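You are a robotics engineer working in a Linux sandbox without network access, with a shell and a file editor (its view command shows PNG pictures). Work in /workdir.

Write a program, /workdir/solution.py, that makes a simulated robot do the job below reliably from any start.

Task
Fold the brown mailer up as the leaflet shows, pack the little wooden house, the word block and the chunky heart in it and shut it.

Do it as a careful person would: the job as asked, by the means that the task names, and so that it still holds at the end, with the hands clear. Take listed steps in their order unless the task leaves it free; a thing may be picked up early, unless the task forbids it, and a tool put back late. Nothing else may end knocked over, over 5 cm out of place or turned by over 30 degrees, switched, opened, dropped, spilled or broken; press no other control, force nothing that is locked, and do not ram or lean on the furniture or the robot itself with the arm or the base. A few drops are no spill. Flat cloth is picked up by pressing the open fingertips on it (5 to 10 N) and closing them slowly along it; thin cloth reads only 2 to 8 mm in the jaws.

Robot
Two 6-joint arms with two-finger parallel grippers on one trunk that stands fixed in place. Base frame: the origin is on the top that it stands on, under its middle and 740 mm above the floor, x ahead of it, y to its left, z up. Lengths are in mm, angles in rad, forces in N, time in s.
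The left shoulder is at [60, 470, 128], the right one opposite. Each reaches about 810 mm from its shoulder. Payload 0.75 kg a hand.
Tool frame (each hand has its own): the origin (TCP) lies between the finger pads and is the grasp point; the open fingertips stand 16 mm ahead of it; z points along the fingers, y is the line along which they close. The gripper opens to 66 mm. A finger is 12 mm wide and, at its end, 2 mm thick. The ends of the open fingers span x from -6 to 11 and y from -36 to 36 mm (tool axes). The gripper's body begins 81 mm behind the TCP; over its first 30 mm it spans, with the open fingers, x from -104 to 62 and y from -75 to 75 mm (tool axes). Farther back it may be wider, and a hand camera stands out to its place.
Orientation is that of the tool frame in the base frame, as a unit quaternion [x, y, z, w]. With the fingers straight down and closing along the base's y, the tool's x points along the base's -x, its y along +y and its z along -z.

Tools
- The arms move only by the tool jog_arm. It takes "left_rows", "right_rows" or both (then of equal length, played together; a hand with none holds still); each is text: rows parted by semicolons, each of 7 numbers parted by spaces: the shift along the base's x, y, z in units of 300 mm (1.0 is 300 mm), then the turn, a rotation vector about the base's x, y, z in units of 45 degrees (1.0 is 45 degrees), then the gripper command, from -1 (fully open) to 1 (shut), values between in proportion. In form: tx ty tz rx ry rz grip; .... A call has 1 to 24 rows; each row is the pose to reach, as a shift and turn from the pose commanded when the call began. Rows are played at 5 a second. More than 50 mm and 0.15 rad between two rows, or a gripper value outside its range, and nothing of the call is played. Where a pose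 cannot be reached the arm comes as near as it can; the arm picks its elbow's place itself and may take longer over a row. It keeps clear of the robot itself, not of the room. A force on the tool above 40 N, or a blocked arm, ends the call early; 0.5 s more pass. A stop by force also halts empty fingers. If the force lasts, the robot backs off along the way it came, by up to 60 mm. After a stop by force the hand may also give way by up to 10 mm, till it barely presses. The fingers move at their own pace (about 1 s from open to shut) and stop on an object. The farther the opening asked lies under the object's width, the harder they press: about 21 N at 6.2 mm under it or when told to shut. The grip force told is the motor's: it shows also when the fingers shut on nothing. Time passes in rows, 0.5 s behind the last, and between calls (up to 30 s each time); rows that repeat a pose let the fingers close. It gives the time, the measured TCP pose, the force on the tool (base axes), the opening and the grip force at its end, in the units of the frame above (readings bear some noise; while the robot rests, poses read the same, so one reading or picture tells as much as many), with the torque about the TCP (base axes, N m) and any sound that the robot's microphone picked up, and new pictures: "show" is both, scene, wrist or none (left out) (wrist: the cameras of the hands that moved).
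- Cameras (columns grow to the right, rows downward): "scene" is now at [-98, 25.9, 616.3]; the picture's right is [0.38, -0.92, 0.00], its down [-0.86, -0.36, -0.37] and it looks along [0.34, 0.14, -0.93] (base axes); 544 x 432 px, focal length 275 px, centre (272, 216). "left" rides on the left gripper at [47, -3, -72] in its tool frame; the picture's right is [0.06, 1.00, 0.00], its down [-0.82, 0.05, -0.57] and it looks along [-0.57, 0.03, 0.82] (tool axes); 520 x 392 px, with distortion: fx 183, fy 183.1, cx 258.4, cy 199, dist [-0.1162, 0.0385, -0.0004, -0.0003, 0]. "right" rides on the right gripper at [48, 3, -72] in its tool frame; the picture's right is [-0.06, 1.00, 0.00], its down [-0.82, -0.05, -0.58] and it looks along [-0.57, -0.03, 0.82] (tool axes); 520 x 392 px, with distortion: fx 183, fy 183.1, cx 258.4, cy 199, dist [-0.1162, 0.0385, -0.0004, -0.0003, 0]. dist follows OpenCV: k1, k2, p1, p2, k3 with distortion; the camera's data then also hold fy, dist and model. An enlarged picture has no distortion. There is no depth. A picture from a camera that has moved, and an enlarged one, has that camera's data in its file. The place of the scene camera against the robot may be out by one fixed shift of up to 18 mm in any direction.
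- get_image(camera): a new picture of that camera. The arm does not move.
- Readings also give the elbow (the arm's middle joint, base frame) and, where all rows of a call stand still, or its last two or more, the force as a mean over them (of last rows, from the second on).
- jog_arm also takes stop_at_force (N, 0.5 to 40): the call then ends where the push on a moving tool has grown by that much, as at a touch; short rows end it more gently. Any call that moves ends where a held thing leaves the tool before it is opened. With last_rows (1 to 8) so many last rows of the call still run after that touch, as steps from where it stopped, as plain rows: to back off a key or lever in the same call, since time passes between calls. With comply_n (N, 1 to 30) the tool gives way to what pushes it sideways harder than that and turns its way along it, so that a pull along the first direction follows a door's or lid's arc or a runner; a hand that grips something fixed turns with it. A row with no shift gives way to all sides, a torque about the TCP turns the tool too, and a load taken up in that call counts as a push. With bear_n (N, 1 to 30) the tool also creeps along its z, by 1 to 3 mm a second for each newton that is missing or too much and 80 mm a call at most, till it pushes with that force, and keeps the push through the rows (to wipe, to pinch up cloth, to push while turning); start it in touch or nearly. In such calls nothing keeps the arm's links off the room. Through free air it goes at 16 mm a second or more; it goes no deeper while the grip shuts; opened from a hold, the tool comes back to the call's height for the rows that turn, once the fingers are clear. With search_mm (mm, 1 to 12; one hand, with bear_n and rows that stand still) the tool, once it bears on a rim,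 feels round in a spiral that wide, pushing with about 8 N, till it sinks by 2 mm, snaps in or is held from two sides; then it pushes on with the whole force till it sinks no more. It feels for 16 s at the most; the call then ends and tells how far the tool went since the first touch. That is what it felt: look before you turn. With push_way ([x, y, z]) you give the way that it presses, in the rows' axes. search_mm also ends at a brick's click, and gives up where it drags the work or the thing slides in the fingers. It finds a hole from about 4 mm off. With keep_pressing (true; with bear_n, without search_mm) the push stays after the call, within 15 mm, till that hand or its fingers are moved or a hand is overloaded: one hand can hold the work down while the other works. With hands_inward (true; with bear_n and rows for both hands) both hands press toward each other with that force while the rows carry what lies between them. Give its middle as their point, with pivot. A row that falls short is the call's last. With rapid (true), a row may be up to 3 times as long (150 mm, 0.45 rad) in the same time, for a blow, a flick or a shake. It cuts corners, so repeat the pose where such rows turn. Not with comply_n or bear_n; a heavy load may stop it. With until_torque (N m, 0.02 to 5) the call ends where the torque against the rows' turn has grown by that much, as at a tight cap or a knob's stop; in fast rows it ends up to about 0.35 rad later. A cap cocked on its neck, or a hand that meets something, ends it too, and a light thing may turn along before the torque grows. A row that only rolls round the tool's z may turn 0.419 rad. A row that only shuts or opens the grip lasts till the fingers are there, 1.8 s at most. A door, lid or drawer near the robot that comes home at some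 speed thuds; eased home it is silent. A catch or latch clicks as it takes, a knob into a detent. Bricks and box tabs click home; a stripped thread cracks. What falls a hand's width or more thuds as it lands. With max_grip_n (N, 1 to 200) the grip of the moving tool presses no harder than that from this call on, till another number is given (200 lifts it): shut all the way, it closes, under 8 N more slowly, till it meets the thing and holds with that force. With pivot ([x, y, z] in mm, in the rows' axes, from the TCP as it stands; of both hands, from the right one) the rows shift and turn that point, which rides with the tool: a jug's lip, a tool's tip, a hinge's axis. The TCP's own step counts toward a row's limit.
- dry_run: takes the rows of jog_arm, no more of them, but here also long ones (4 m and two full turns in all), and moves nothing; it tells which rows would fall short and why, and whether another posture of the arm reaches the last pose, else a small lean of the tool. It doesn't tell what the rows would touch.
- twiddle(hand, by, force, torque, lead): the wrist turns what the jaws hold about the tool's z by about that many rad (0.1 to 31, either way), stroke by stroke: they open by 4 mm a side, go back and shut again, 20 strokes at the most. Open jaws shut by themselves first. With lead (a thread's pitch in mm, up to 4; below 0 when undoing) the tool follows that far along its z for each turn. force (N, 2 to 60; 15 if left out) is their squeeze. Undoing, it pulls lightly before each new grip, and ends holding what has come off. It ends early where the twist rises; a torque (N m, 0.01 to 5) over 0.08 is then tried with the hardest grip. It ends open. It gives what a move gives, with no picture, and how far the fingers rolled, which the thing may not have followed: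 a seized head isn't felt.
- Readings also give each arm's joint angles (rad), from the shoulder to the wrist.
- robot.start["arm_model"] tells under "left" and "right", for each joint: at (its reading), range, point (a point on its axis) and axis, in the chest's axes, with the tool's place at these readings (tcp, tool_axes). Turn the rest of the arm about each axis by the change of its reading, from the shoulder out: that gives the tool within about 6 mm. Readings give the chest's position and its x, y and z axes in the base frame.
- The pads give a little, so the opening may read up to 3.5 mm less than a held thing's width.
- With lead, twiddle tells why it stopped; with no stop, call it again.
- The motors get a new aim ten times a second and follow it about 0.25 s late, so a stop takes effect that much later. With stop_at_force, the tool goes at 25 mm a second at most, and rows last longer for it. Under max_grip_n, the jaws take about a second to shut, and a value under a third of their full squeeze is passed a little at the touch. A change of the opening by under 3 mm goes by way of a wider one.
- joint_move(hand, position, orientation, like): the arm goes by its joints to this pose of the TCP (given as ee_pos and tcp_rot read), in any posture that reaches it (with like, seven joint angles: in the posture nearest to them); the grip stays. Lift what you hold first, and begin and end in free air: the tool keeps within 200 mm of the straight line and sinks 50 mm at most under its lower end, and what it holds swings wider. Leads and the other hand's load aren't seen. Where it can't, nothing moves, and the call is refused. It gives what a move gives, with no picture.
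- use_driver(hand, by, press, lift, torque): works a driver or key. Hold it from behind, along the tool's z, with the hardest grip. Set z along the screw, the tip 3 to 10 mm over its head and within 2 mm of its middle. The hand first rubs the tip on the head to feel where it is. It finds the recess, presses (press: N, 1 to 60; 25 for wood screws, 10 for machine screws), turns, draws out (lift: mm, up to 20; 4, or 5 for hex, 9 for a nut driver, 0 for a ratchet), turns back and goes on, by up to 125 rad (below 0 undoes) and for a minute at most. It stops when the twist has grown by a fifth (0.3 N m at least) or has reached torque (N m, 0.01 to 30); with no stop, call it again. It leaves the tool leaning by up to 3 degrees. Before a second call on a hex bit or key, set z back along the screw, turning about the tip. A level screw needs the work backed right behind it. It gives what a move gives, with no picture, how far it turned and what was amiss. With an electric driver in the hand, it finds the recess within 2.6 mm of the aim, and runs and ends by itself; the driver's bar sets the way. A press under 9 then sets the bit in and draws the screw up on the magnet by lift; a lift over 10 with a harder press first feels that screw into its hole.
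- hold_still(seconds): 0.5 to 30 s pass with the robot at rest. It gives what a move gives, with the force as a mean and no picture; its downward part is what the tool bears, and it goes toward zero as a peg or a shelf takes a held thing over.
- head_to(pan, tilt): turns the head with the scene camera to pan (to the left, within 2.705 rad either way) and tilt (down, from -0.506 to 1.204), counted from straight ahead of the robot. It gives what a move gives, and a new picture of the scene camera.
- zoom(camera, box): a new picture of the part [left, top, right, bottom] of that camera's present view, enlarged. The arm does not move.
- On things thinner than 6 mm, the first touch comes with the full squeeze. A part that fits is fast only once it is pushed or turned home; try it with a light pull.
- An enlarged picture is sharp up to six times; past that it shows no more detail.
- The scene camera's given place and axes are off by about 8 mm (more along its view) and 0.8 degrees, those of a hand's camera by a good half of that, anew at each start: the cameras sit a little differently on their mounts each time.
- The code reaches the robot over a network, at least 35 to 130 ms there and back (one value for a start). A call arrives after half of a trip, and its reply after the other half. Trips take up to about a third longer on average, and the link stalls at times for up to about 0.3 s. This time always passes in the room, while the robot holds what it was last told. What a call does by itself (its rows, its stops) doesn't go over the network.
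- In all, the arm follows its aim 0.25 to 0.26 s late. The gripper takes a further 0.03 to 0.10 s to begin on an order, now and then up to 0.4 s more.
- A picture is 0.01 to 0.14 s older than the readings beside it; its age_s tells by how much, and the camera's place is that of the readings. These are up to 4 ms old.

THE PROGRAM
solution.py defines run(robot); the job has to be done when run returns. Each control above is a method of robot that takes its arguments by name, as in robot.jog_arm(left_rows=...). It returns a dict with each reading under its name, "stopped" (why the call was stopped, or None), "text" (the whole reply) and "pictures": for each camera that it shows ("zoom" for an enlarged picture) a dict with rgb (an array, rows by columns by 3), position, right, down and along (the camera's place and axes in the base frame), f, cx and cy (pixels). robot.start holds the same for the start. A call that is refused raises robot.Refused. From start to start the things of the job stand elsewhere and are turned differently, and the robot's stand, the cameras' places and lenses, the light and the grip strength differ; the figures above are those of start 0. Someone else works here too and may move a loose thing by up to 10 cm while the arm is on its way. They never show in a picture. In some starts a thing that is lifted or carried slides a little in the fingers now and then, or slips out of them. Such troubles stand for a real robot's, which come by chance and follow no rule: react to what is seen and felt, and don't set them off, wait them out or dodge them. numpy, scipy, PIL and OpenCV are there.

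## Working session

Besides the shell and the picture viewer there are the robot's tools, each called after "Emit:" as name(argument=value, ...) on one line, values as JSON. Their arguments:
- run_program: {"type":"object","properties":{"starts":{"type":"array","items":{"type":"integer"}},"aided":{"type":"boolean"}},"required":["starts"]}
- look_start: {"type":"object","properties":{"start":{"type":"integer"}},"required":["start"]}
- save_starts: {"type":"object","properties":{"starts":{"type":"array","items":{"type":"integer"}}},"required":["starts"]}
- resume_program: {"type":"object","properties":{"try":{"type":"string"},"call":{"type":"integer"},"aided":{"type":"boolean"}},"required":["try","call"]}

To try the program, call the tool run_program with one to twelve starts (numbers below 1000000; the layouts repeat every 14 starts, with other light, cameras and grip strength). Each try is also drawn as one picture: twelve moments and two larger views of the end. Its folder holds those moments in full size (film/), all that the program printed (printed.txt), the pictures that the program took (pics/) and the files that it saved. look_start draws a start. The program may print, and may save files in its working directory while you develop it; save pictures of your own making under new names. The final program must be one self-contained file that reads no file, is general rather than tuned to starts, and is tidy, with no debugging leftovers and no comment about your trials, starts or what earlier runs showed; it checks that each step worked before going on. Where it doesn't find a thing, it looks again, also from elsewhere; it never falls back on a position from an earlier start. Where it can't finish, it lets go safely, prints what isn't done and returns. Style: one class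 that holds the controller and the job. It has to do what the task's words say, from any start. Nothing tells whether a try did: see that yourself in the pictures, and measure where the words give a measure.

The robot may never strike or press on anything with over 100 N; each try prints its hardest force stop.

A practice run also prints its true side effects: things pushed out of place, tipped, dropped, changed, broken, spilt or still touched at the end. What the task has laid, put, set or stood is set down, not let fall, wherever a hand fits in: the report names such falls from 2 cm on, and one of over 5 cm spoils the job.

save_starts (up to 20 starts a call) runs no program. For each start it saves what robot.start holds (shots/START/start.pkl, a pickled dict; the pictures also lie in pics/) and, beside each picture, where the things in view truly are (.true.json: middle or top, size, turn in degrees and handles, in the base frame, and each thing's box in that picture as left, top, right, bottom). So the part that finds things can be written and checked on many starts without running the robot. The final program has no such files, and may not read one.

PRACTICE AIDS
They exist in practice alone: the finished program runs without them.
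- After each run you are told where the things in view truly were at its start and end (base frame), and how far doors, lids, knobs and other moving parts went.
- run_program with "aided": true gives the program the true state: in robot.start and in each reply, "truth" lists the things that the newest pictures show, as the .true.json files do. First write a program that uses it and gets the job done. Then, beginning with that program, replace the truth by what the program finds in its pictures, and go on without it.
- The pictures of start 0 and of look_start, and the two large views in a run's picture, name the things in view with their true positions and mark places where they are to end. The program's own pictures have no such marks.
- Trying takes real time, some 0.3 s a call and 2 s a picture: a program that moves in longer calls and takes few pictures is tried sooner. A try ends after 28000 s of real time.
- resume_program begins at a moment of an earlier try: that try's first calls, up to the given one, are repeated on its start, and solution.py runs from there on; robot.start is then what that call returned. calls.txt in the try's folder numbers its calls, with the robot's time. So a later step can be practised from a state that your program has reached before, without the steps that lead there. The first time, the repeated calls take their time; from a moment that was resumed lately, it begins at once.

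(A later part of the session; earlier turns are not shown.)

```bash
cd /workdir; cat src/p2.py src/p2b.py
```

```text
    # The mailer's shape

    def frames(self, angles=None, place=None):
        """The poses that carry each panel from the flat blank to where it is."""
        angles = {**self.angles, **(angles or {})}
        frames = {None: self.place if place is None else place}
        for name, panel in PANELS.items():
            frames[name] = frames[panel['parent']] @ turn(panel['axis'], math.radians(angles[name]), panel['crease'])
        del frames[None]
        return frames

    def folded(self, panels, flat, angles=None, place=None):
        """Where points of the flat blank are, given with the numbers of their panels."""
        frames = np.array(list(self.frames(angles, place).values()))[panels]
        return np.einsum('nij,nj->ni', frames[:, :3, :3], flat) + frames[:, :3, 3]

    def on_panel(self, name, angle, reach, along=0, off=0):
        """A point on a panel's outer face, or off it, when the panel stands at this angle."""
        panel = PANELS[name]
        point = panel['crease'] + panel['out'] * reach + np.abs(panel['axis']) * along - UP * (CARD / 2 + off)
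        return apply(self.frames({name: angle})[name], point)

    def at(self, *point):
        return apply(self.place, point)

    def way(self, *direction):
        return self.place[:3, :3] @ direction

    @staticmethod
    def apart(place, other):
        """How far the floor's corners move from one place to another."""
        corners = np.insert(PANELS['floor']['outline'], 2, 0, 1)
        return np.linalg.norm(apply(place, corners) - apply(other, corners), axis=1).max()

    def locked(self, side):
        return self.angles['outer', side] > 78 and self.angles['top', side] + self.angles['inner', side] > 160

    # Pictures

    def corrected(self, shot, mount=None, offset=None):
        """A picture's camera, freed of the errors of its mount and of the joints."""
        name, picture, q = shot
        mount = self.mount[name] if mount is None else mount
        if name == 'scene':
            head = np.vstack([np.column_stack([q[k] for k in ('right', 'down', 'along', 'position')]), [0, 0, 0, 1]])
            return carried(picture, head @ rigid(mount[:3], mount[3:]) @ np.linalg.inv(head))
        read = self.forward(name, q)[0]
        true = self.forward(name, q + (self.offset[name] if offset is None else offset))[0]
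        lens = rigid((47, 0, -88))
        return carried(picture, true @ lens @ rigid(mount[:3], mount[3:]) @ np.linalg.inv(read @ lens))

    def hand_shot(self, hand):
        self.reply = self.robot.hold_still(seconds=0.5)
        return hand, self.robot.get_image(camera=hand)['pictures'][hand], self.joints(hand)

    def overview(self, hand, point):
        """A picture of a point on the table, from a hand high above it."""
        side = HANDS[hand]
        poses = [tool(vec(*point[:2], 250) + (x, side * y, 0), vec(-x, -side * y, -400), vec(side, 0, 0))
                 for x in (0, 70) for y in (0, 100)]
        self.busy.append(hand)
        self.swing_to(hand, min((self.posture(hand, [pose]) for pose in poses), key=lambda choice: max(choice[0], 0.8))[1])
        shot = self.hand_shot(hand)
        self.park(hand)
        return shot

    def face(self, point):
        pan = math.atan2(point[1], point[0] + 110)
        tilt = min(1.2, math.atan2(620 - point[2], math.hypot(point[0] + 95, point[1])))
        self.reply = self.robot.head_to(pan=pan, tilt=tilt)
        self.view = self.reply['pictures']['scene']
        return 'scene', self.view, self.view

    def scene_shot(self, point, reach):
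        """An enlarged picture of what lies within reach of a point."""
        camera = self.corrected(('scene', self.view, self.view))
        size = vec(*self.view['rgb'].shape[1::-1])
        half = size / size[1] * min(size[1] / 2, camera['f'] * reach / ((point - camera['position']) @ camera['along']))
        middle = np.clip(project(camera, point), half, size - half)
        box = np.r_[middle - half, middle + half].round().astype(int).tolist()
        return 'scene', self.robot.zoom(camera='scene', box=box)['pictures']['zoom'], self.view

    @staticmethod
    def from_above(camera, middle, reach, grain, height=0):
        """The picture laid on a level plane: rows run along x, columns along y."""
        steps = np.arange(-reach, reach + 1e-6, grain)
        x, y = np.meshgrid(middle[0] + steps, middle[1] + steps, indexing='ij')
        points = np.stack([x, y, np.full_like(x, height)], -1)
        uv = project(camera, points).astype(np.float32) - 0.5
        return cv2.remap(camera['rgb'], uv[..., 0], uv[..., 1], cv2.INTER_LINEAR).astype(np.float32), points

    def find_blank(self, camera):
        """Searches the table for the brown shape of the flat blank. Tells how well it matches."""
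        grain, reach = 4, 280
        rgb, points = self.from_above(camera, (150, 0), 600, grain)
        lit = rgb.sum(2) > 120
        warmth = np.log((rgb[..., 0] + 5) / (rgb[..., 2] + 5))
        table = np.percentile(warmth[lit & (np.abs(points[..., 0] - 120) < 150)], 40)
        brown = (np.clip((warmth - table - 0.12) / 0.15, 0, 1) * lit).astype(np.float32)
        best = (-1, None)
        for yaw in np.radians(np.arange(0, 360, 3)):
            shape = np.zeros((2 * reach // grain + 1,) * 2, np.uint8)
            for panel in PANELS.values():
                corners = (panel['outline'] @ rigid(rotvec=UP * yaw)[:2, :2].T + reach) / grain
                cv2.fillPoly(shape, [corners[:, ::-1].round().astype(np.int32)], 1)
            inner, outer = (change(shape, np.ones((13, 13), np.uint8)).astype(np.float32) for change in (cv2.erode, cv2.dilate))
            pattern = (shape - 0.7 * inner) / (shape - 0.7 * inner).sum() - (outer - shape) / (outer - shape).sum()
            _, score, _, (column, row) = cv2.minMaxLoc(cv2.matchTemplate(brown, pattern, cv2.TM_CCORR))
            if score > best[0]:
                best = (score, rigid(points[row + reach // grain, column + reach // grain], UP * yaw))
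        self.place = best[1]
        return best[0]

    # Calibration on the flat blank

    def match_blank(self, camera):
        """Finds the flat blank's rim in a picture: points on the blank, their pixels and the rim's normals there."""
        flat, outward = EDGE_POINT[~EDGE_JOINED], EDGE_NORMAL[~EDGE_JOINED]
        points, outward = apply(self.place, flat), outward @ self.place[:3, :3].T
        rgb = camera['rgb'].astype(float)
        warmth, size = rgb[..., 0] - rgb[..., 2], vec(*rgb.shape[1::-1])
        box = np.ones((7, 7), np.uint8)
        dark = cv2.dilate(cv2.morphologyEx((rgb.sum(2) < 170).astype(np.uint8), cv2.MORPH_OPEN, box), box)

        def nudged(x):
            return carried(camera, rigid(x[:3]) @ turn(x[3:], 1 / 200, camera['position']))

        x = np.zeros(6)
        for span in (24, 24, 16, 10, 6, 4, 3, 3):
            now = nudged(x)
            uv = project(now, points)
            normal = unit((project(now, points + np.cross(UP, outward)) - uv)[:, ::-1] * (1, -1) + 1e-9)
            normal *= np.sign(((project(now, points + outward) - uv) * normal).sum(1))[:, None]
            steps = np.arange(-span, span + 0.1, 0.5)
            lines = np.moveaxis(uv[:, None] + normal[:, None] * steps[:, None] - 0.5, -1, 0)[::-1]
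            values = map_coordinates(gaussian_filter(warmth, max(0.5, span / 14)), lines, order=1, mode='nearest')
            fall = (values[:, :-2] - values[:, 2:]) * (1 - map_coordinates(dark, lines[..., 1:-1], order=0, mode='nearest'))
            where, height = peak(fall, steps[1:-1], span)
            seen = ((unit(points - now['position']) @ now['along'] > 0.45) & (height > (2.5 if span > 8 else 5))
                    & (np.abs(uv - size / 2) < size / 2 - 5).all(1))
            if seen.sum() < 40:
                return None
            pixels, normal = (uv + normal * where[:, None])[seen], normal[seen]
            fit = least_squares(lambda x: np.r_[((project(nudged(x), points[seen]) - pixels) * normal).sum(1), x * 0.02],
                                x, loss='cauchy', f_scale=max(0.4, span / 7))
            x = fit.x
        good = np.abs(fit.fun[:-6]) < 0.8
        return (flat[seen][good], pixels[good], normal[good]) if good.sum() > 60 and good.mean() > 0.6 else None

    def adjust(self, matches):
        """Fits the blank's place, the cameras' mounts and the joints' offsets to the matched rims. Tells the error left."""
        spread = np.r_[50, 50, 0.2, np.tile(np.repeat([6, 0.012], 3), 3), np.full(12, 0.025)]
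        place = self.place

        def unpack(x):
            x = x * spread
            return (shifted(place, (x[0], x[1], 0), UP * x[2]), dict(zip(self.mount, x[3:21].reshape(3, 6))),
                    dict(zip(HANDS, x[21:].reshape(2, 6))))

        def errors(x):
            blank, mount, offset = unpack(x)
            return np.concatenate([
                ((project(self.corrected(shot, mount[shot[0]], offset.get(shot[0])), apply(blank, flat)) - pixels) * normal).sum(1)
                * min(1, 500 / shot[1]['f']) for shot, (flat, pixels, normal) in matches] + [x * 2])

        fit = least_squares(errors, np.zeros(len(spread)), loss='soft_l1')
        self.place, self.mount, self.offset = unpack(fit.x)
        return np.sqrt(np.mean(fit.fun ** 2))

    def calibration_poses(self, hand):
        side = HANDS[hand]
        middle = vec(np.clip(self.place[0, 3], 190, 250), np.clip(self.place[1, 3], -60, 60), 0)
        for point, along, housing in (((20, 110, 110), (0, -0.1), (0, -1)), ((60, 30, 80), (-0.6, 0), (-1, -0.3)),
                                      ((90, 70, 70), (0, 0), (-1, 0)), ((0, -20, 90), (-0.3, 0.3), (1, -0.2)),
                                      ((-10, 130, 70), (0.4, -0.5), (1, -0.5)), ((0, 170, 70), (-0.3, -0.4), (-0.2, -1)),
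                                      ((40, -40, 80), (0, -0.5), (-1, 0)), ((10, 40, 150), (0.1, 0.2), (0.3, -1))):
            flip = vec(1, side, 1)
            along = vec(*along, -1) * flip
            yield tool(middle + point * flip, along, np.cross(vec(*housing, 0) * flip, along))

    def sight_blank(self):
        for point in ((150, 0, 0), (150, 300, 0), (150, -300, 0), (450, 0, 0)):
            if self.find_blank(self.corrected(self.face(point))) > 0.3:
                return self.place
        raise Failed('the flat mailer was not found')

    def calibrate(self):
        """Looks at the flat blank from many sides. It must lie still for that, or all is done again."""
        for hand in sorted(HANDS, key=lambda h: abs(self.pose(h)[1, 3])):
            self.park(hand)
        for _ in range(4):
            before = self.sight_blank()
            shots = [self.scene_shot(self.at(0, 50, 0), 250)]
            for hand in HANDS:
                for pose in self.calibration_poses(hand):
                    strain, q = self.posture(hand, [pose])
                    if strain < 1:
                        self.swing_to(hand, q)
                        shots.append(self.hand_shot(hand))
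                self.park(hand)
            if self.apart(before, self.sight_blank()) > 15:
                continue
            matches = [(shot, match) for shot in shots if (match := self.match_blank(self.corrected(shot)))]
            counts = collections.Counter(shot[0] for shot, _ in matches)
            if counts['scene'] and min(counts[hand] for hand in HANDS) > 2 and self.adjust(matches) < 1:
                return
        raise Failed('the cameras could not be calibrated')

    # Following the mailer as it is folded

    @staticmethod
    def edge_maps(camera):
        """Per pixel: is it not a hand's, how much it looks like cut card, and the slopes of light and of hue."""
        rgb = np.log(camera['rgb'] + np.float32(8))
        light, warmth, box = rgb.mean(2), rgb[..., 0] - rgb[..., 2], np.ones((7, 7), np.uint8)
        hand = ((light < np.percentile(light, 70) - 0.65) & (warmth < np.percentile(warmth, 90) - 0.35)).astype(np.uint8)
        clear = 1 - cv2.dilate(cv2.morphologyEx(hand, cv2.MORPH_OPEN, box), box)
        clear[[0, -1]] = clear[:, [0, -1]] = 0
        flutes = gaussian_filter(np.clip((cv2.morphologyEx(light, cv2.MORPH_CLOSE, box) - light - 0.2) / 0.6, 0, 1), 1.2)
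        slopes = [gaussian_filter(c, 1, order=order) for c in (light, 1.5 * warmth) for order in ((0, 1), (1, 0))]
        return np.dstack([clear, flutes, *slopes]).astype(np.float32)

    def edges_seen(self, camera, angles, place, without=()):
        """The edges in view: their panels, points on the blank, pixels, normals there, weights, and which show flutes."""
        back = np.linalg.inv(list(self.frames(angles, place).values()))
        eye = back[:, :3, :3] @ camera['position'] + back[:, :3, 3]
        sight = unit(eye[EDGE_PANEL] - EDGE_POINT)
        cut = ~EDGE_JOINED & ((sight * EDGE_NORMAL).sum(1) > 0.3)
        flat = EDGE_POINT - np.outer(np.where(cut, 1, 1 - np.sign(sight[:, 2])), UP * CARD / 2)
        points, ahead = (self.folded(EDGE_PANEL, p, angles, place) for p in (flat, flat + np.cross(UP, EDGE_NORMAL)))
        bend = np.array([abs({**self.angles, **angles}[name]) for name in PANELS])
        seen = ~EDGE_JOINED | (bend[EDGE_PANEL] > 30) & EDGE_CREASE
        for i, (name, panel) in enumerate(PANELS.items()):
            if name in without:
                seen &= EDGE_PANEL != i
                continue
            local = apply(back[i], points)
            share = (CARD / 2 - local[:, 2]) / (eye[i, 2] - local[:, 2])
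            behind = np.flatnonzero((share > 0.004) & (share < 1) & (EDGE_PANEL != i))
            crossing = local[behind, :2] + share[behind, None] * (eye[i, :2] - local[behind, :2])
            seen[behind] &= outside(panel['figure'], crossing) > 1.2
        uv = project(camera, points[seen])
        tangent = project(camera, ahead[seen]) - uv
        weight = np.linalg.norm(tangent, axis=1) * np.where(EDGE_JOINED[seen], 0.4, 1)
        return EDGE_PANEL[seen], flat[seen], uv, unit(tangent[:, ::-1] * (1, -1) + 1e-9), weight, cut[seen]

    @staticmethod
    def edge_strength(maps, uv, normal, cut, steps):
        """How clear the edges are at steps across them (1: clear), and whether the picture shows these places."""
        lines = (uv[:, None] + normal[:, None] * steps[:, None] - 0.5).astype(np.float32)
        values = [cv2.remap(part, lines[..., 0], lines[..., 1], cv2.INTER_LINEAR) for part in (maps[..., :2], maps[..., 2:])]
        across = (values[1].reshape(*lines.shape[:2], 2, 2) * normal[:, None, None]).sum(-1)
        step = np.linalg.norm(across, axis=-1) / 0.06
        return np.where(cut[:, None], values[0][..., 1] / 0.22, step), values[0][..., 0].min(1) > 0.9

    def evidence(self, camera, maps, angles, without=()):
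        """The length of the edges that the picture bears out, less a share for those that it does not."""
        _, _, uv, normal, weight, cut = self.edges_seen(camera, angles, self.place, without)
        strength, shown = self.edge_strength(maps, uv, normal, cut, vec(-1.3, 0, 1.3))
        cells = np.c_[np.round(uv / 3), np.round(np.abs(normal[:, 0]) * 1.5)] @ (4096, 4, 1)
        _, cell, crowd = np.unique(cells, return_inverse=True, return_counts=True)
        return (shown * weight * (np.minimum(strength.max(1), 1) / crowd[cell] ** 0.5 - 0.35)).sum()

    def refine(self, camera, maps, spans):
        """Fits the mailer's place and angles to the edges nearby. Tells the share of them that was found."""
        names = list(PANELS)[1:]
        for span in spans:
            panel, flat, uv, normal, weight, cut = self.edges_seen(camera, {}, self.place)
            steps = np.arange(-span - 0.5, span + 0.6, 0.5)
            strength, shown = self.edge_strength(maps, uv, normal, cut, steps)
            where, height = peak(strength, steps, span)
            found = shown & (height > 0.4) & (np.abs(where) < span)
            pixels, trust = uv + normal * where[:, None], np.sqrt(weight * np.clip(height, 0, 1)) * found

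            def state(x):
                return {name: self.angles[name] + a for name, a in zip(names, x[3:])}, self.place @ rigid((*x[:2], 0), UP * x[2] / 100)

            def errors(x):
                points = self.folded(panel, flat, *state(x))
                return np.r_[((project(camera, points) - pixels) * normal).sum(1) * trust, x[:3] * 0.1, x[3:] * 0.6]

            fit = least_squares(errors, np.zeros(3 + len(names)), loss='cauchy', f_scale=span / 4, max_nfev=6)
            angles, self.place = state(fit.x)
            self.angles.update(angles)
            self.lay_flat()
        return (weight * (found & (np.abs(where) < 1.2))).sum() / max((weight * shown).sum(), 200)

    def lay_flat(self):
        """No panel goes through the table."""
        for name, panel in list(PANELS.items())[1:]:
            while apply(self.frames()[name], np.insert(panel['outline'], 2, 0, 1))[:, 2].min() < -0.5 and self.angles[name] < 0:
                self.angles[name] = min(0, self.angles[name] + 1)

    def scan_crease(self, camera, maps, name, low, high):
        now = self.angles[name]
        choices = np.arange(low, high + 0.1, 1 if name in (BACK_WALL, 'lid') else 2.5)
        scores = [self.evidence(camera, maps, {name: a}) - abs(a - now) * 0.03 for a in choices]
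        self.angles[name] = float(choices[np.argmax(scores)])

    def scan_flap(self, camera, maps, side):
        """Finds first the outer wall of a side flap and then how far the rest is rolled."""
        names, outers = list(flap(side, 0, 0)), np.arange(0, 91, 1.5)
        scores = np.array([self.evidence(camera, maps, flap(side, a, 0), names[1:]) for a in outers])
        peaks = sorted(np.flatnonzero(scores == maximum_filter(scores, 5)), key=lambda i: -scores[i])[:2]
        shapes = [flap(side, a, roll) for a in {*outers[peaks], 90} for roll in range(0, 181, 4)]
        self.angles.update(max(shapes, key=lambda shape: self.evidence(camera, maps, shape)))

    def scan_place(self, camera, maps, reach, swing, without):
        """Searches the table nearby for the mailer in the shape that it is thought to have."""
        grain = max(2, reach / 25)
        size = 2 * int(grain * 0.7) + 1
        slopes = maps[..., 2:].reshape(*maps.shape[:2], 2, 2)
        ways = [vec(math.cos(a), math.sin(a)) for a in np.arange(8) * np.pi / 8]
        layers = [np.linalg.norm(slopes @ way, axis=-1) / 0.08 for way in ways] + [maps[..., 1] / 0.22]
        layers = np.array([(np.minimum(cv2.dilate(layer, np.ones((size, size))), 1) - 0.3) * (maps[..., 0] > 0.9) for layer in layers])
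        panel, flat, _, _, weight, cut = (part[::2] for part in self.edges_seen(camera, {}, self.place, without))
        shifts = np.array([(x, y, 0) for x in np.arange(-reach, reach + 1, grain) for y in np.arange(-reach, reach + 1, grain)])
        best = []
        for yaw in np.arange(-swing, swing + 1e-6, grain / 170):
            place = self.place @ rigid(rotvec=UP * yaw)
            points = self.folded(panel, flat, place=place)
            tangent = np.diff(project(camera, points), axis=0, append=0)
            layer = np.where(cut, 8, np.round(np.arctan2(-tangent[:, 0], tangent[:, 1]) * 8 / np.pi).astype(int) % 8)
            uv = np.clip(project(camera, points + shifts[:, None]), 0, vec(*maps.shape[1::-1]) - 1).astype(int)
            scores = layers[layer, uv[..., 1], uv[..., 0]] @ weight
            best.append((scores.max(), shifted(place, shifts[scores.argmax()])))
        self.place = max(best, key=lambda choice: choice[0])[1]

    def track(self, camera, ranges, reach, swing, unsure):
        """Finds the mailer's place by the panels that are known, and then the angles of the creases."""
        maps = self.edge_maps(camera)
        self.scan_place(camera, maps, reach, swing, unsure)
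        for side in SIDES:
            if ('outer', side) in ranges:
                self.scan_flap(camera, maps, side)
        for _ in range(2):
            for name in list(PANELS)[1:]:
                if name in ranges and name not in {**flap(1, 0, 0), **flap(-1, 0, 0)}:
                    self.scan_crease(camera, maps, name, *ranges[name])
            share = self.refine(camera, maps, (4, 2.5, 2))
        return share, self.evidence(camera, maps, {})

    def look(self, changed=None, before=None):
        """Follows the mailer in a new picture, and searches for it if it is not where it was.

        The creases that have changed may have any angle up to the one given, and so may the ears
        that are not yet covered. A step may also have left the mailer as it was before.
        """
        guesses = [(self.place, self.angles), before or (self.place, self.angles)]
        fixed = {name for side in SIDES if self.locked(side) for name in (*flap(side, 0, 0), ('ear', side, FRONT), ('ear', side, BACK))}
        free = {name: (-8, highest) for name, highest in (changed or {}).items()}
        unsure = set(free)
        if all(map(self.locked, SIDES)):
            free.update({FRONT_WALL: (80, 93), BACK_WALL: (80, 94)})
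        for name, panel in PANELS.items():
            if panel['parent'] in unsure:
                unsure.add(name)
            if name[0] == 'ear' and self.angles[panel['parent']] > 30 and self.angles['outer', name[1]] < 35:
                free[name] = (-80, 115)
        camera = self.corrected(self.scene_shot(self.at(0, 25, 50), 195))
        best = (0, -np.inf, *guesses[0])
        for guess, play, reach, swing, without in ((0, 8, 12, 0.07, ()), (1, 25, 35, 0.3, ()), (0, 25, 60, 0.4, unsure),
                                                   (0, 25, 140, 0.8, ()), (1, 25, 140, 0.8, ()), (1, 25, 140, 0.8, unsure)):
            self.place, self.angles = guesses[guess][0], dict(guesses[guess][1])
            ranges = {name: (max(-5, angle - play), angle + play) for name, angle in self.angles.items()
                      if angle > 10 and name not in fixed and (play > 10 or name in (BACK_WALL, 'lid'))}
            if reach > 100:
                camera = self.corrected(self.scene_shot(self.at(0, 25, 50), 310))
                self.scan_place(camera, self.edge_maps(camera), reach, swing, without)
                camera, reach, swing = self.corrected(self.scene_shot(self.at(0, 25, 50), 195)), 12, 0.07
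            found = self.track(camera, {**ranges, **free}, reach, swing, without)
            best = max(best, (*found, self.place, self.angles), key=lambda choice: choice[1])
            if best[0] > (0.8 if play < 10 else 0.7):
                break
        share, _, self.place, self.angles = best
        if share < 0.5:
            raise Failed('the mailer could not be made out')
        return share
```

```bash
cd /workdir; cat src/p2c.py; sed -n 1,250p src/p3.py
```

```text
    # The table and the things on it

    def survey(self, camera):
        """Finds the tray and the floor beyond the table. The leaflet stands behind the flat blank."""
        grain = 4
        rgb, points = self.from_above(camera, (150, 0), 560, grain)
        flat = apply(np.linalg.inv(self.place), points)
        beside = np.min([outside(panel['figure'], flat) for panel in PANELS.values()], 0)
        lit = (rgb.sum(2) > 120) & (beside > 8)
        colour = np.log(cv2.GaussianBlur(rgb, (3, 3), 0) + 5)
        colour -= np.median(colour[lit & (beside < 40)], 0)
        figures = []
        for mix, least, area in (((-0.6, 1, -0.4), 0.07, 12000), ((1, 0, -1), 0.2, 40000)):
            mask = cv2.morphologyEx((lit & (colour @ mix > least)).astype(np.uint8), cv2.MORPH_OPEN, np.ones((3, 3)))
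            _, labels, stats, _ = cv2.connectedComponentsWithStats(mask)
            large = np.flatnonzero(stats[1:, cv2.CC_STAT_AREA] * grain ** 2 > area) + 1
            figures.append(points[np.isin(labels, large)][:, :2])
        green, floor = figures
        if not len(green):
            raise Failed('the tray was not found')
        self.tray_middle = vec(*green.mean(0), TRAY_FLOOR + THING_HEIGHT)
        self.tray = convex(cv2.boxPoints(cv2.minAreaRect(np.float32(green))))
        self.void = convex(floor if len(floor) else [(2000, 0), (2100, 0), (2100, 100)])
        self.leaflet = np.linalg.inv(self.place @ rigid((0, 270, 0)))

    def leaflet_gap(self, points):
        """How far points are from the leaflet, which leans back."""
        x, y, z = apply(self.leaflet, points).T
        return np.max([0.5 * z - 0.86 * y, np.abs(x) - 250, z - 280], 0)

    def ground(self, point):
        """The height of what a thing rests on at this point."""
        if outside(PANELS['floor']['figure'], apply(np.linalg.inv(self.place), point)) < 0:
            return CARD
        return TRAY_FLOOR if outside(self.tray, point) < 0 else 0

    def in_sight(self, camera, points):
        """Which points of a level grid the mailer does not hide from a camera."""
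        eye, origin, seen = camera['position'], points[0, 0], np.ones(points.shape[:2], np.float32)
        for name, frame in self.frames().items():
            corners = apply(frame, np.insert(PANELS[name]['outline'], 2, 0, 1))
            if corners[:, 2].max() > origin[2]:
                heights = np.clip(corners[:, 2:], origin[2], eye[2] - 20)
                shadow = eye[:2] + (corners[:, :2] - eye[:2]) * (eye[2] - origin[2]) / (eye[2] - heights)
                cv2.fillPoly(seen, [((shadow - origin[:2]) / (points[1, 0, 0] - origin[0]))[:, ::-1].astype(np.int32)], 0)
        return seen

    def match_thing(self, camera, name, middle, reach, grain, yaws):
        """How well a thing's shape, with the sides that face the camera, fits a picture at best, and the pose of its top there."""
        thing, half = THINGS[name], round(50 / grain)
        rgb, points = self.from_above(camera, middle, reach + half * grain, grain, middle[2])
        image = np.maximum(np.log(rgb + 20) @ thing['colour'], 0).astype(np.float32)
        image = cv2.morphologyEx(image, cv2.MORPH_CLOSE, np.ones((2 * round(2 / grain) + 1,) * 2))
        image -= image.mean()
        seen = self.in_sight(camera, points)
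        ring = cv2.getStructuringElement(cv2.MORPH_ELLIPSE, (2 * round(6 / grain) + 1,) * 2)
        sight = camera['position'] - middle
        foot = sight[:2] * THING_HEIGHT / (sight[2] + THING_HEIGHT)
        layers = [(thing['outline'], foot * depth, thing['sides']) for depth in (1, 0.7, 0.35)]
        layers += [(thing['outline'], 0, 1), *((mark, 0, 0) for mark in thing['marks'])]
        best = (-1, None)
        for yaw in yaws:
            shape = np.zeros((2 * half + 1,) * 2, np.uint8)
            for outline, shift, value in layers:
                corners = ((outline @ rigid(rotvec=UP * yaw)[:2, :2].T + shift) / grain + half)[:, ::-1]
                cv2.fillPoly(shape, [(corners * 16).round().astype(np.int32)], 255 * value, cv2.LINE_AA, 4)
            near = cv2.dilate((shape > 0).astype(np.float32), ring)
            near, shape = near / near.sum(), shape / np.float32(255)
            share, a, aa, b, bb, ab = (cv2.matchTemplate(seen * image ** i, near * shape ** k, cv2.TM_CCORR) + 1e-6
                                       for i, k in ((0, 0), (1, 0), (2, 0), (0, 1), (0, 2), (1, 1)))
            spread = np.abs((aa - a * a / share + 0.05 ** 2) * (bb - b * b / share)) + 1e-6
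            _, score, _, (column, row) = cv2.minMaxLoc((ab - a * b / share) * np.sqrt(np.clip(share * 1.25, 0, 1) / spread))
            if score > best[0]:
                best = (score, rigid(points[row + half, column + half], UP * yaw))
        return best

    def locate(self, shot, name, middle, reach, held=False):
        """How well a picture shows a thing within reach of a point, and the pose of its top."""
        camera = self.corrected(shot)
        _, pose = self.match_thing(camera, name, middle, reach, 2, np.radians(np.arange(0, 360, 10)))
        if not held:
            pose[2, 3] = self.ground(pose[:3, 3]) + THING_HEIGHT
        return self.match_thing(camera, name, pose[:3, 3], 6, 0.6, heading(pose) + np.radians(np.arange(-10, 11, 2)))

    # Moves that the folds are made of

    def side_of(self, hand):
        """The side of the mailer that faces this hand's arm."""
        return HANDS[hand] if self.place[1, 0] > 0 else -HANDS[hand]

    def hands_from_tray(self):
        """The hand on the tray's side, and the other one."""
        return sorted(HANDS, key=lambda hand: -HANDS[hand] * self.tray_middle[1])

    @staticmethod
    def other(hand):
        return next(h for h in HANDS if h != hand)

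    def gaps(self, hand, poses, angles=None, beside=None, opening=None):
        """For each pose, the least gap between the hand's body and all that it might strike.

        The other hand is where it was sent, or on the path given as beside. With an opening, the fingers count too.
        """
        boxes = list(HAND_BOXES)
        for near, far, wide, thick in ((0, 25, 8, 6), (25, 50, 15, 14), (50, 97, 24, 28)) if opening is not None else ():
            boxes += [((-wide, wide), sorted((way * opening / 2, way * (opening / 2 + thick))), (-far, -near)) for way in SIDES]
        middles, halves = np.mean(boxes, 2), np.diff(boxes)[..., 0] / 2
        corners = (middles[:, None] + halves[:, None] * list(itertools.product(SIDES, repeat=3))).reshape(-1, 3)
        body = np.concatenate([apply(pose, corners) for pose in poses])
        gaps = [body[:, 2], self.leaflet_gap(body), np.maximum(outside(self.tray, body), body[:, 2] - TRAY_TOP)]
        for name, frame in self.frames(angles).items():
            local = apply(np.linalg.inv(frame), body)
            gaps.append(np.hypot(np.maximum(outside(PANELS[name]['figure'], local), 0), local[:, 2] - CARD / 2) - CARD / 2)
        gaps = np.min(gaps, 0).reshape(len(poses), -1).min(1)
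        others = [apply(pose, HAND_RIM) for pose in beside or [self.goal(self.other(hand))]]
        points = np.vstack([self.folded(CARD_PANEL, CARD_POINT, angles), *others])
        for i, pose in enumerate(poses):
            local = apply(np.linalg.inv(pose), points)
            beyond = np.abs(local[np.abs(local - (-20, 0, -110)).max(1) < 160, None] - middles) - halves
            signed = np.linalg.norm(np.maximum(beyond, 0), axis=2) + np.minimum(beyond.max(2), 0)
            gaps[i] = min(gaps[i], signed.min(initial=50) - CARD / 2)
        return gaps

    def clearance(self, hand, path, angles=None, beside=None):
        """The least gap along a path. A list of angles tells the mailer's shape at each pose."""
        if isinstance(angles, list):
            return min(self.clearance(hand, [pose], shape, beside) for pose, shape in zip(path, angles))
        poses = [pose for ends in zip(path, path[1:]) for pose in steps_between(*ends, 1 + int(distance(*ends) / 12))]
        return self.gaps(hand, path[:1] + poses, angles, beside).min()

    def easiest(self, hand, *paths, angles=None, beside=None, either_finger=True, until=None):
        """The first of the paths that is easy and clear enough, with either finger in the lead.

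        A hand that takes the mailer along has to clear it only until then, for so many poses.
        """
        options = [[pose @ turn(UP, half) for pose in path] for path in paths for half in (0, np.pi)[:1 + either_finger]]
        costs = []
        for option in options:
            gap = self.clearance(hand, option[:until], angles, beside)
            cost = max(1 - gap / 25, 1 - gap / 8 if gap < 0 else 0)
            costs.append(max(cost, self.posture(hand, option)[0]) if cost < min(costs, default=2) else cost)
            if len(costs) % 2 == 0 and min(costs) < 0.6:
                break
        best = int(np.argmin(costs))
        self.hardest = max(self.hardest, costs[best])
        if costs[best] > 1.8:
            raise Failed(f'the {hand} hand cannot reach its work')
        return options[best]

    def route(self, hand, near):
        """Between joint angles at the work and the parking place: those at which to turn from straight to swinging."""
        side, start = self.side_of(hand), self.forward(hand, near)[0]
        shifts = [UP * max(10, 130 - start[2, 3]), UP * 20 - start[:3, 2] * 110, *(self.way(side * x, y, z) for x, y, z in (
            (40, -40, 100), (110, 0, 90), (130, -50, 60), (130, 60, 70), (190, 0, 60), (60, -70, 130), (0, 0, 190)))]
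        choices = []
        for shift in shifts:
            straight = [shifted(start, shift * t) for t in np.linspace(0, 1, 9)]
            q = near
            for pose in straight:
                q = self.inverse(hand, pose, q)
            poses = straight + [self.forward(hand, joints)[0] for joints in np.linspace(q, self.relay(hand, q), 24)]
            leeway = [max(0, 30 - 0.5 * np.linalg.norm(pose[:3, 3] - start[:3, 3])) for pose in poses]
            gap = (self.gaps(hand, poses, opening=self.opening[hand]) + leeway).min()
            choices.append((max(self.strain(hand, straight, near) ** 2, 1 - gap / 40), q))
            if choices[-1][0] < 0.5:
                break
        return min(choices, key=lambda choice: choice[0])[1]

    def arrive(self, hand, path, opening):
        """Brings a hand from free air to the start of a path."""
        self.opening[hand] = opening
        self.busy.append(hand)
        try:
            self.swing_to(hand, self.route(hand, self.posture(hand, path)[1]))
            self.move(hand, path[0])
            self.settle(hand)
        finally:
            self.trail[hand] = []
        self.trail[hand].append((path[0], opening))

    def leave(self, hand):
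        """Takes a hand from its work and parks it."""
        q = self.route(hand, self.wanted[hand] + self.offset[hand])
        self.trail[hand] = []
        self.move(hand, self.forward(hand, q)[0], free=False)
        self.park(hand)

    def retrace(self, hand):
        """Takes a hand back the way that it came, and parks it."""
        trail, self.trail[hand] = self.trail[hand], []
        if trail:
            reached = np.argmin([distance(pose, self.goal(hand)) for pose, _ in trail])
            poses, openings = zip(*trail[max(reached - 1, 0)::-1])
            self.move(hand, list(poses), step=12, free=False, openings=openings)
        self.leave(hand)

    def press(self, hand, force, gap, sideways=0):
        """Lowers a hand across a small gap and has it bear on what is beneath."""
        self.move(hand, shifted(self.goal(hand), -UP * (gap + 2)), step=3, free=False, push=-UP * 2)
        self.bear({hand: sideways - UP * force})

    def bear(self, pushes):
        """Makes hands that are in touch push with these forces."""
        aims = {}
        for hand, push in pushes.items():
            q = self.joints(hand)
            self.slack[hand] = np.clip(self.forward(hand, q)[1][:3].T @ push / JOINT_STIFFNESS / 0.004, -1, 1)
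            aims[hand] = np.linspace(self.command(hand), self.command(hand, self.allow_for(hand, q, 0, push)), 4)[1:]
        self.follow(aims)

    def dwell(self, seconds=8):
        """Gives a crease the time to take its set."""
        self.reply = self.robot.hold_still(seconds=seconds)

    def lean(self, side, yaw, pitch):
        """A way for the fingers to point: from one side of the mailer, or round from its back by yaw, and down."""
        yaw, pitch = np.radians([yaw, pitch])
        return self.way(-side * math.cos(yaw) * math.cos(pitch), -math.sin(yaw) * math.cos(pitch), -math.sin(pitch))

    def leaning(self, point, side, yaw, pitch, roll):
        """The pose of a hand that leans so. Its fingers close along a level line, turned by roll."""
        way = self.lean(side, yaw, pitch)
        return tool(point, way, np.cross(UP, way)) @ turn(UP, side * math.radians(roll))

    def hold_down(self, hand, x, y, yaws=(5,), pitches=(58, 66, 75), force=13, **clear_of):
        """Presses the card on the table with the shut fingertips."""
        ways = [self.lean(self.side_of(hand), yaw, pitch) for yaw in yaws for pitch in pitches]
        paths = [[tool(self.at(x, y, z), way, closing) for z in (CARD + 8, 0)] for way in ways for closing in (UP, np.cross(UP, way))]
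        self.arrive(hand, self.easiest(hand, *paths, **clear_of), 0)
        self.press(hand, force, 8)

    @staticmethod
    def lower_finger(points, pointing, openings):
        """The poses that lead the lower finger's end through these points."""
        upward = unit(UP - pointing * pointing[2])
        return [tool(point + upward * opening / 2, pointing, upward)
                for point, opening in zip(points, np.broadcast_to(openings, len(points)))]

    def overbend(self, hand, name, angle):
        """Pushes on until the finger has truly got to where it was sent, and keeps the wall there."""
        inward, target = self.frames({name: angle})[name][:3, 2], self.goal(hand)
        for _ in range(6):
            short = between(self.pose(hand), target)[:3] @ inward
            if short < 1 or np.linalg.norm(self.force(hand)) > 28:
                break
            self.move(hand, shifted(self.goal(hand), inward * min(short, 7)), step=2, free=False)
        self.dwell()

    def overbend_angle(self, name, usual):
        """How far a wall is to be pushed: farther, if the usual angle has left it short of upright."""
        return usual + (3 if 70 < self.highest[name] < 85 else 0)

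    def front_ways(self, hand):
        """Ways for the fingers to point at the front wall from outside."""
        return [self.lean(self.side_of(hand), yaw, pitch) for yaw in (-90, -65, -45) for pitch in (50, 58, 66)]

    def scoop_front(self, hand, push=11, opening=36):
        """Creases the flat front wall: a fingertip on the table bears on its cut edge and lifts it by friction."""
        helper, inward = self.other(hand), self.way(0, 1, 0)
        along = max(self.side_of(hand) * vec(22, 45, -22, -45), key=lambda x: min(3, outside(self.void, self.at(x, -117, 0))))
        arc = [(0, 64, -7), (0, 64, 2), *((a, 57.2, 0) for a in range(0, 41, 8))]
        points = [self.on_panel(FRONT_WALL, angle, reach, along, off) for angle, reach, off in arc]
        path = self.easiest(hand, *(self.lower_finger(points, way, opening) for way in self.front_ways(hand)))
        self.hold_down(helper, along / 2, -12, yaws=(5, 20), beside=path)
        crease = self.on_panel(FRONT_WALL, 0, 0, along) + path[0][:3, 3] - points[0]
        self.arrive(hand, path, opening)
        self.move(hand, path[1], step=3, free=False, push=-UP * 3)
        self.move(hand, shifted(path[2], UP * (self.pose(hand)[2, 3] - path[2][2, 3])), step=3, free=False, push=inward * 2 - UP * 4)
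        self.bear({hand: inward * push - UP * 2, helper: -inward * push / 2 - UP * 13})
        path = [shifted(pose, self.goal(hand)[:3, 3] - path[2][:3, 3]) for pose in path]
        self.move(hand, path[3:], step=3, free=False, push=lambda pose: push * unit(crease - pose[:3, 3]))
        self.dwell(2)
        self.move(hand, shifted(self.goal(hand), UP * 10 - inward * 30), step=8, free=False)
        self.leave(hand)
        self.leave(helper)
        self.angles[FRONT_WALL] = 15

    def bend_front(self, hand):
        """Gets a finger under the creased front wall, pushes it right over and lets it come back."""
        side, helper, angle = self.side_of(hand), self.other(hand), self.overbend_angle(FRONT_WALL, 147)
        now = self.angles[FRONT_WALL] if self.angles[FRONT_WALL] > 60 else 10
        places = [(now, 66, 7), (now, 50, 5), *((a, 46, 0) for a in np.linspace(max(now, 40), angle, 8)),
                  *((a, 44, 0) for a in (130, 110, 90, 78)), (78, 50, 20)]
        points = [np.maximum(self.on_panel(FRONT_WALL, a, reach, side * 25, off), (-np.inf, -np.inf, 2.5)) for a, reach, off in places]
        openings = [36] * 4 + [20] * 11
        path = self.easiest(hand, *(self.lower_finger(points, way, openings) for way in self.front_ways(hand)))
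        self.hold_down(helper, 0, 26, yaws=(5, 20), beside=path)
        self.arrive(hand, path, openings[0])
        self.move(hand, path[1:10], step=7, free=False, openings=openings[1:10])
        self.overbend(hand, FRONT_WALL, angle)
        self.move(hand, path[10:], step=12, free=False)
        self.leave(hand)
        self.leave(helper)
        self.angles[FRONT_WALL] = 88

    def pinch_poses(self, side, x, lean, angle=93):
        """The hand above the front wall, with the wall between its fingers, and with the wall set to an angle."""
        lean, now = math.radians(lean), self.angles[FRONT_WALL]
        pointing = vec(-side * math.sin(lean), math.cos(lean), 0)
        return [self.frames({FRONT_WALL: a})[FRONT_WALL] @ tool(vec(x, -52.5 - reach, CARD / 2), pointing, UP)
                for a, reach in ((now, 70), (now, 28), (angle, 28))]

    def take_hold(self, hand, path):
        self.arrive(hand, path, 40)
        self.move(hand, path[1], step=12)
        self.pinch[hand] = (36, 45)
        self.grip(hand, 0)

    def carrying(self, pose, places):
        """The poses of a hand that holds the mailer as it goes through these places."""
        return [place @ np.linalg.inv(self.place) @ pose for place in places]

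    def let_go(self, hand):
        """Opens a pinch as wide, and draws the hand back as far, as was noted when it closed."""
        opening, length = self.pinch.pop(hand)
        self.grip(hand, opening)
        self.trail[hand] = [(self.goal(hand) @ rigid((0, 0, -length)), opening)]
        self.retrace(hand)

    def mast_gap(self, place):
        """How far from the mast the panels are that stand, or that are the next to rise."""
        rim = self.folded(EDGE_PANEL, EDGE_POINT, {FRONT_WALL: max(self.angles[FRONT_WALL], 20)}, place)
        return np.linalg.norm(rim[rim[:, 2] > 8, :2], axis=1).min() - MAST_RADIUS

    def good_place(self, wish, passing=False):
        """The place nearest to a wished x, y and yaw at which the mailer has room to be worked on, or to pass."""
        rim = self.folded(EDGE_PANEL, EDGE_POINT, place=np.eye(4))
        support = [(0, 70, 0), *np.insert(PANELS['floor']['outline'], 2, 0, 1) * (0.5 if passing else 1)]
        bases = [model['point'][0, :2] for model in self.model.values()]

        def place(x):
            return rigid((x[0], x[1], 0), UP * math.radians(x[2]))
```

```bash
cd /workdir; sed -n 251,520p src/p3.py
```

```text
        def costs(x):
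            points = apply(place(x), rim)
            room = vec(outside(self.void, apply(place(x), support)).min() - 5,
                       outside(self.tray, points[rim[:, 2] < 30]).min() - (18 if passing else 33),
                       self.leaflet_gap(points).min() - 5, cdist(points[:, :2], bases).min() - 115,
                       np.linalg.norm(apply(place(x), (0, -52, 0))) - 130, self.mast_gap(place(x)) - 25)
            return np.r_[(x - wish) / (20, 30, 0.1 if passing else 10), np.minimum(room, 0) / 3]

        return place(least_squares(costs, wish).x)

    def usual_place(self):
        return vec(215, -20 * np.sign(self.tray_middle[1]), -90)

    def drag_blank(self, hand, place):
        """Presses both open fingertips on the flat mailer and draws it to a place."""
        ways = [(self.way(x * lean, y * lean, -1), self.way(y, x, 0)) for lean in (0, 0.4, -0.4) for x, y in ((1, 0), (0, 1))]
        grasps = [[tool(self.at(0, 20, z), way, closing) for z in (CARD + 8, CARD)] for way, closing in ways]
        path = self.easiest(hand, *(grasp + self.carrying(grasp[1], [place]) for grasp in grasps))
        self.arrive(hand, path, JAW)
        self.press(hand, 10, 8)
        self.move(hand, self.carrying(self.goal(hand), [place]), step=4, free=False, push=-UP * 10)
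        self.place = place
        self.move(hand, shifted(self.goal(hand), UP * 20), free=False)
        self.leave(hand)

    def move_mailer(self, hand, place):
        """Draws the mailer by a wall to a place. In a wide turn the lid swings away from the tray."""
        side, now, way = self.side_of(hand), heading(self.place), np.sign(self.tray_middle[1])
        change = way * ((way * (heading(place) - now) + 1.2) % (2 * np.pi) - 1.2)
        courses = [[place]]
        if abs(change) > 1.2:
            places = [self.good_place(np.r_[self.usual_place()[:2], math.degrees(now + change * t)], True) for t in np.arange(12) / 12]
            courses = [places + [place], places[:8]][:1 + (abs(change) > 2.4)]
        grasps = [self.pinch_poses(side, x, lean) for x, lean in ((0, 0), (0, 20), (side * 45, 10))]
        if self.locked(side):
            grasps.append([tool(self.at(side * 84, -8, z), self.lean(side, -90, 65), self.way(1, 0, 0)) for z in (75, 35, 35)])
        path = self.easiest(hand, *(grasp + self.carrying(grasp[2], course) for course in courses for grasp in grasps), until=3)
        self.take_hold(hand, path)
        try:
            self.move(hand, [shifted(pose, UP * 2) for pose in path[2:]] + path[-1:], step=10)
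        finally:
            place = self.goal(hand) @ np.linalg.inv(path[2]) @ self.place
            self.place = rigid((*place[:2, 3], 0), UP * heading(place))
        self.let_go(hand)

    def tilted(self, side, angle, fulcrum):
        """The mailer's place with one side raised."""
        return self.place @ turn(vec(0, -side, 0), math.radians(angle), vec(-side * fulcrum, 0, 0))

    def raise_back(self, hand):
        """Gets a finger under the back wall and swings it up. While it lies flat, the other hand tilts the mailer for that."""
        side, helper, now = self.side_of(hand), self.other(hand), self.angles[BACK_WALL]
        pointing, flat = self.lean(side, 0, 28), now < 25
        entry = [(0, 165, -14), (0, 74, -10)] if flat else [(now, 165, 10), (now, 74, 6)]
        path = []
        for angle, along, off in entry + [(a, 74, 0) for a in np.linspace(15 if flat else now, 110, 8)]:
            inward = self.frames({BACK_WALL: angle})[BACK_WALL][:3, 2]
            inward = unit(inward - pointing * (pointing @ inward))
            path.append(tool(self.on_panel(BACK_WALL, angle, 48, side * along, off) + inward * JAW / 2, pointing, inward))
        path = self.easiest(hand, path)
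        if flat:
            grasps = [self.pinch_poses(-side, side * 20, lean) for lean in (25, 10)]
            grasp = self.easiest(helper, *(g + self.carrying(g[2], [self.tilted(side, 13, 130)]) for g in grasps))
            self.take_hold(helper, grasp)
            self.move(helper, grasp[2:], step=6)
        self.arrive(hand, path, JAW)
        self.move(hand, path[1], step=10)
        if flat:
            self.move(helper, grasp[2], step=6)
            self.let_go(helper)
        self.hold_down(helper, 0, 4, yaws=(-90, -100, -70), pitches=(70, 74), force=17, angles={BACK_WALL: 94}, beside=path)
        self.move(hand, path[2:], step=8, free=False)
        self.dwell()
        self.move(hand, path[:4:-1] + [shifted(path[5], self.way(side * 100, 0, 30))], step=10, free=False)
        self.leave(hand)
        self.angles[BACK_WALL] = 54
        self.leave(helper)

    def bend_back(self, hand):
        """Pushes the back wall right over, while the other hand holds a side flap, clear of the lid."""
        side, helper, now = self.side_of(hand), self.other(hand), self.angles[BACK_WALL]
        angle = self.overbend_angle(BACK_WALL, 142)
        paths = []
        for yaw in (50, 42, 30):
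            arc = [tool(self.on_panel(BACK_WALL, a, 45, -side * 52), self.lean(side, yaw, np.interp(a, (70, 130), (27, 55))), UP)
                   for a in np.linspace(max(now, 55), angle, 9)]
            paths.append([shifted(arc[0], self.way(*shift)) for shift in ((side * 170, 90, 5), (0, 90, 5))] + arc)
        path = self.easiest(hand, *paths, angles={BACK_WALL: 135})
        self.hold_down(helper, -side * 134, -22, yaws=(0, -15), pitches=(46, 52, 58), force=20, angles={BACK_WALL: 120})
        self.arrive(hand, path, 0)
        self.move(hand, path[1])
        self.move(hand, path[2:], step=7, free=False)
        self.overbend(hand, BACK_WALL, angle)
        self.move(hand, path[:2:-1], step=12, free=False)
        self.move(hand, path[1::-1], free=False)
        self.leave(hand)
        self.leave(helper)
        self.angles[BACK_WALL] = 88

    def ear_point(self, name, angle, reach, height, off):
        """A point by an ear's outer face, with its wall all but upright."""
        wall = PANELS[name]['parent']
        point = PANELS[name]['crease'] + vec(name[1] * reach, wall[1] * (52.5 + height), -CARD / 2 - off)
        return apply(self.frames({wall: 88, name: angle})[name], point)

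    def hold_back(self, hand, angle, force=4):
        """Pinches the lid from the side, across its wing, and sets the back wall upright with it."""
        name, side = ('wall', BACK), self.side_of(hand)
        frame = self.frames()['lid']
        upright = self.frames({name: angle})['lid'] @ np.linalg.inv(frame)
        grasps = []
        for reach, x, pitch in ((20, 68, 15), (30, 72, 28)):
            pointing = frame[:3, :3] @ vec(-side * math.cos(math.radians(pitch)), -math.sin(math.radians(pitch)), 0)
            pose = tool(self.on_panel('lid', self.angles['lid'], reach, side * x, -CARD / 2), pointing, frame[:3, 2])
            grasps.append([shifted(pose, -pointing * 70), pose, upright @ pose])
        grasp = self.easiest(hand, *grasps, angles={('wing', side): 90})
        self.arrive(hand, grasp, 50)
        self.move(hand, grasp[1])
        self.pinch[hand] = (60, 75)
        self.move(hand, shifted(grasp[1], frame[:3, 2] * 2), step=3, openings=[0])
        self.grip(hand, 0)
        self.move(hand, grasp[2], step=4, free=False, push=-UP * force)
        self.angles[name] = angle

    def fold_back_ear(self, hand, angle=143):
        """Sweeps an ear inward with the shut fingertips, low down, so that its wall stays as it is."""
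        side, helper = self.side_of(hand), self.other(hand)
        name = ('ear', side, BACK)
        now = self.angles[name]
        self.hold_back(helper, 89)
        arc = [(now, 22), *((a, 3) for a in np.linspace(now, angle, 10))]
        courses = (((17, -11, -55), (50, 40, 52), (-2, -20, -46)), ((11, -5, -50), (51, 41, 47), (2, -19, -37)),
                   ((6, -15, -45), (41, 60, 54), (77, 84, 90)), ((13, -37, -71), (38, 40, 61), (84, 144, 107)))
        paths = [[self.leaning(self.ear_point(name, a, 40, 18, off), side, *(np.interp(a, (10, 70, 140), part) for part in course))
                  for a, off in arc] for course in courses]
        path = self.easiest(hand, *paths, angles={name: 90})
        path = [shifted(path[0], self.way(side * 50, 0, 0))] + path
        self.arrive(hand, path, 0)
        self.move(hand, path[1])
        self.move(hand, path[2:], step=6, free=False)
        self.dwell()
        self.move(hand, path[:6:-1] + [shifted(path[7], self.way(side * 35, -10, 10))], step=10, free=False)
        self.leave(hand)
        self.let_go(helper)
        self.angles[name] = 85

    def hold_front(self, hand, x, angle, beside=None):
        """Pinches the front wall, sets it upright and presses it on the table."""
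        grasp = self.easiest(hand, *(self.pinch_poses(self.side_of(hand), x, lean, angle) for lean in (30, 20, 40, 10)), beside=beside)
        self.take_hold(hand, grasp)
        self.move(hand, grasp[2], free=False)
        self.press(hand, 8, 0)
        self.angles[FRONT_WALL] = angle

    def fold_front_ear(self, hand, angle=143):
        """Sweeps an ear inward with the shut fingertips while the other hand holds its wall."""
        side, helper = self.side_of(hand), self.other(hand)
        name = ('ear', side, FRONT)
        now = self.angles[name]
        self.hold_front(helper, -side * 30, 88)
        arc = [(now, 20), *((a, 5) for a in np.linspace(now, angle, 10))]
        points = [self.ear_point(name, a, 38, 30, off) for a, off in arc]
        ways = [self.lean(side, yaw, pitch) for yaw, pitch in ((0, 85), (-40, 82), (0, 75))]
        path = self.easiest(hand, *([tool(p, way, self.way(*closing)) for p in points] for way in ways for closing in ((1, 0, 0), (0, 1, 0))),
                            angles={name: 90})
        self.arrive(hand, path, 0)
        self.move(hand, path[1:], step=6, free=False)
        self.dwell()
        self.move(hand, path[:5:-1] + [shifted(path[6], self.way(side * 30, 0, 10))], step=10, free=False)
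        self.leave(hand)
        self.let_go(helper)
        self.angles[name] = 85

    def flap_point(self, side, outer, roll, reach, along, off=0):
        """A point on the face of the inner wall that began underneath, with the side flap rolled up so far."""
        name = ('inner', side)
        frame = self.frames({('outer', side): outer, ('top', side): roll / 2, name: roll / 2})[name]
        return apply(frame, PANELS[name]['crease'] + vec(side * reach, along, -CARD / 2 - off))

    def raise_side(self, hand):
        """One hand tilts the mailer, the other gets a finger under a side flap and curls it up."""
        side, helper = self.side_of(hand), self.other(hand)
        stages = ((22, 12), (35, 22), (50, 35), (65, 47), (80, 62), (90, 76), (90, 90))
        paths = []
        for yaw in (0, 20, 35, 50, -20):
            under = self.at(side * 190, 10, 16)
            points = [under + self.way(side * 40, 0, 0), under, *(self.flap_point(side, *stage, 34, -10) for stage in stages)]
            ways = [self.lean(side, *angles) for angles in np.linspace((yaw, 38), (-12, 55), 9)]
            paths.append([self.lower_finger([point], way, 45)[0] for point, way in zip(points, ways)])
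        path = self.easiest(hand, *paths)
        tilted = self.tilted(side, 7.5, 92 if self.angles['outer', -side] > 45 else 130)
        grasps = [self.pinch_poses(-side, -side * x, lean, 91) for x, lean in ((30, 30), (30, 20), (30, 10), (15, 8), (40, -8))]
        grasp = self.easiest(helper, *(g + self.carrying(g[2], [tilted]) for g in grasps))
        self.take_hold(helper, grasp)
        self.move(helper, grasp[2:], step=6)
        self.arrive(hand, path, 45)
        self.move(hand, path[1], step=10)
        self.move(helper, grasp[2], step=6)
        self.press(helper, 10, 0)
        self.move(hand, path[2:], step=8, free=False)
        self.dwell()
        self.move(hand, path[:3:-1] + [shifted(path[4], self.way(side * 25, 0, 0))], step=10, free=False)
        self.angles.update(flap(side, 54, 50))
        self.leave(hand)
        self.let_go(helper)

    def lock_side(self, hand):
        """One finger rolls the inner wall over and down, the other holds the outer wall up, and they pinch the two."""
        side, helper = self.side_of(hand), self.other(hand)
        outer, roll = self.angles['outer', side], self.angles['top', side] + self.angles['inner', side]
        pairs = []
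        for angle, bend, off in ((outer, roll, 15), (outer, roll, 0), ((outer + 90) / 2, (roll + 70) / 2, 0)):
            upper = self.flap_point(side, angle, bend, 38, 0, off)
            pairs.append((upper + self.way(side * 39, 0, -36), upper))
        for bend, reach in ((70, 38), (90, 38), (110, 40), (125, 43), (140, 46), (156, 47), (180, 43)):
            upper = self.flap_point(side, 90, bend, reach, 0)
            pairs.append((self.at(side * 93, 0, min(42, upper[2])), upper))
        openings = [np.linalg.norm(upper - lower) for lower, upper in pairs]
        poses = [tool((lower + upper) / 2, np.cross(upper - lower, self.way(0, side, 0)), upper - lower) for lower, upper in pairs]
        paths = [[shifted(pose, self.way(0, along, 0), pose[:3, 1] * lean * np.sign(pose[:3, 0] @ self.way(0, 1, 0)))
                  for pose, lean in zip(poses, np.radians(np.interp(range(10), (3, 7), leans)))]
                 for along, leans in ((-10, (38, 10)), (-10, (50, 10)), (-10, (25, 10)), (4, (50, 35)), (4, (0, 35)))]
        path = self.easiest(hand, *paths, angles={**flap(side, 90, 180), BACK_WALL: 90})
        if self.angles[BACK_WALL] < min(86, self.angles[FRONT_WALL]):
            self.hold_back(helper, 91)
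        else:
            self.hold_front(helper, -side * 45, 90, beside=path)
        self.arrive(hand, path, openings[0])
        self.move(hand, path[1:4], step=4, free=False, openings=openings[1:4])
        self.work(hand, path[4:9], openings[4:9])
        self.pinch[hand] = (26, 60)
        for rise in (0, 3, 5):
            self.work(hand, [shifted(path[9], UP * rise)], [17])
            self.squeeze(hand, 5)
            if self.width(hand) < 10.5:
                break
        self.bear({hand: np.zeros(3)})
        self.squeeze(hand, 9.5)
        self.squeeze(hand, 14)
        self.grip(hand, 26)
        self.angles.update(flap(side, 90, 180))
        self.let_go(helper)
        self.let_go(hand)

    def squeeze(self, hand, opening, start=None):
        """Moves the fingers slowly."""
        with contextlib.suppress(Failed):
            self.follow({hand: [self.command(hand, opening=width) for width in np.linspace(start or self.opening[hand], opening, 20)]})

    def seat_side(self, hand, force=20):
        """Presses the top of a side wall with the back of a finger, to drive its tabs home."""
        side = self.side_of(hand)
        paths = [[tool(self.at(side * 77, -8, 68), self.lean(side, yaw, pitch), UP)] for yaw, pitch in ((-30, 48), (0, 48), (20, 48), (-45, 48))]
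        path = self.easiest(hand, *paths)
        self.arrive(hand, path, 0)
        self.press(hand, 8, 9)
        self.dwell(1)
        self.bear({hand: -UP * force})
        self.dwell(4)
        self.release_side(hand)

    def work(self, hand, path, openings):
        """Moves the hand and its fingers slowly, with a pause at each pose."""
        for pose, opening in zip(path, openings):
            self.move(hand, pose, step=4, free=False, openings=[opening])
```

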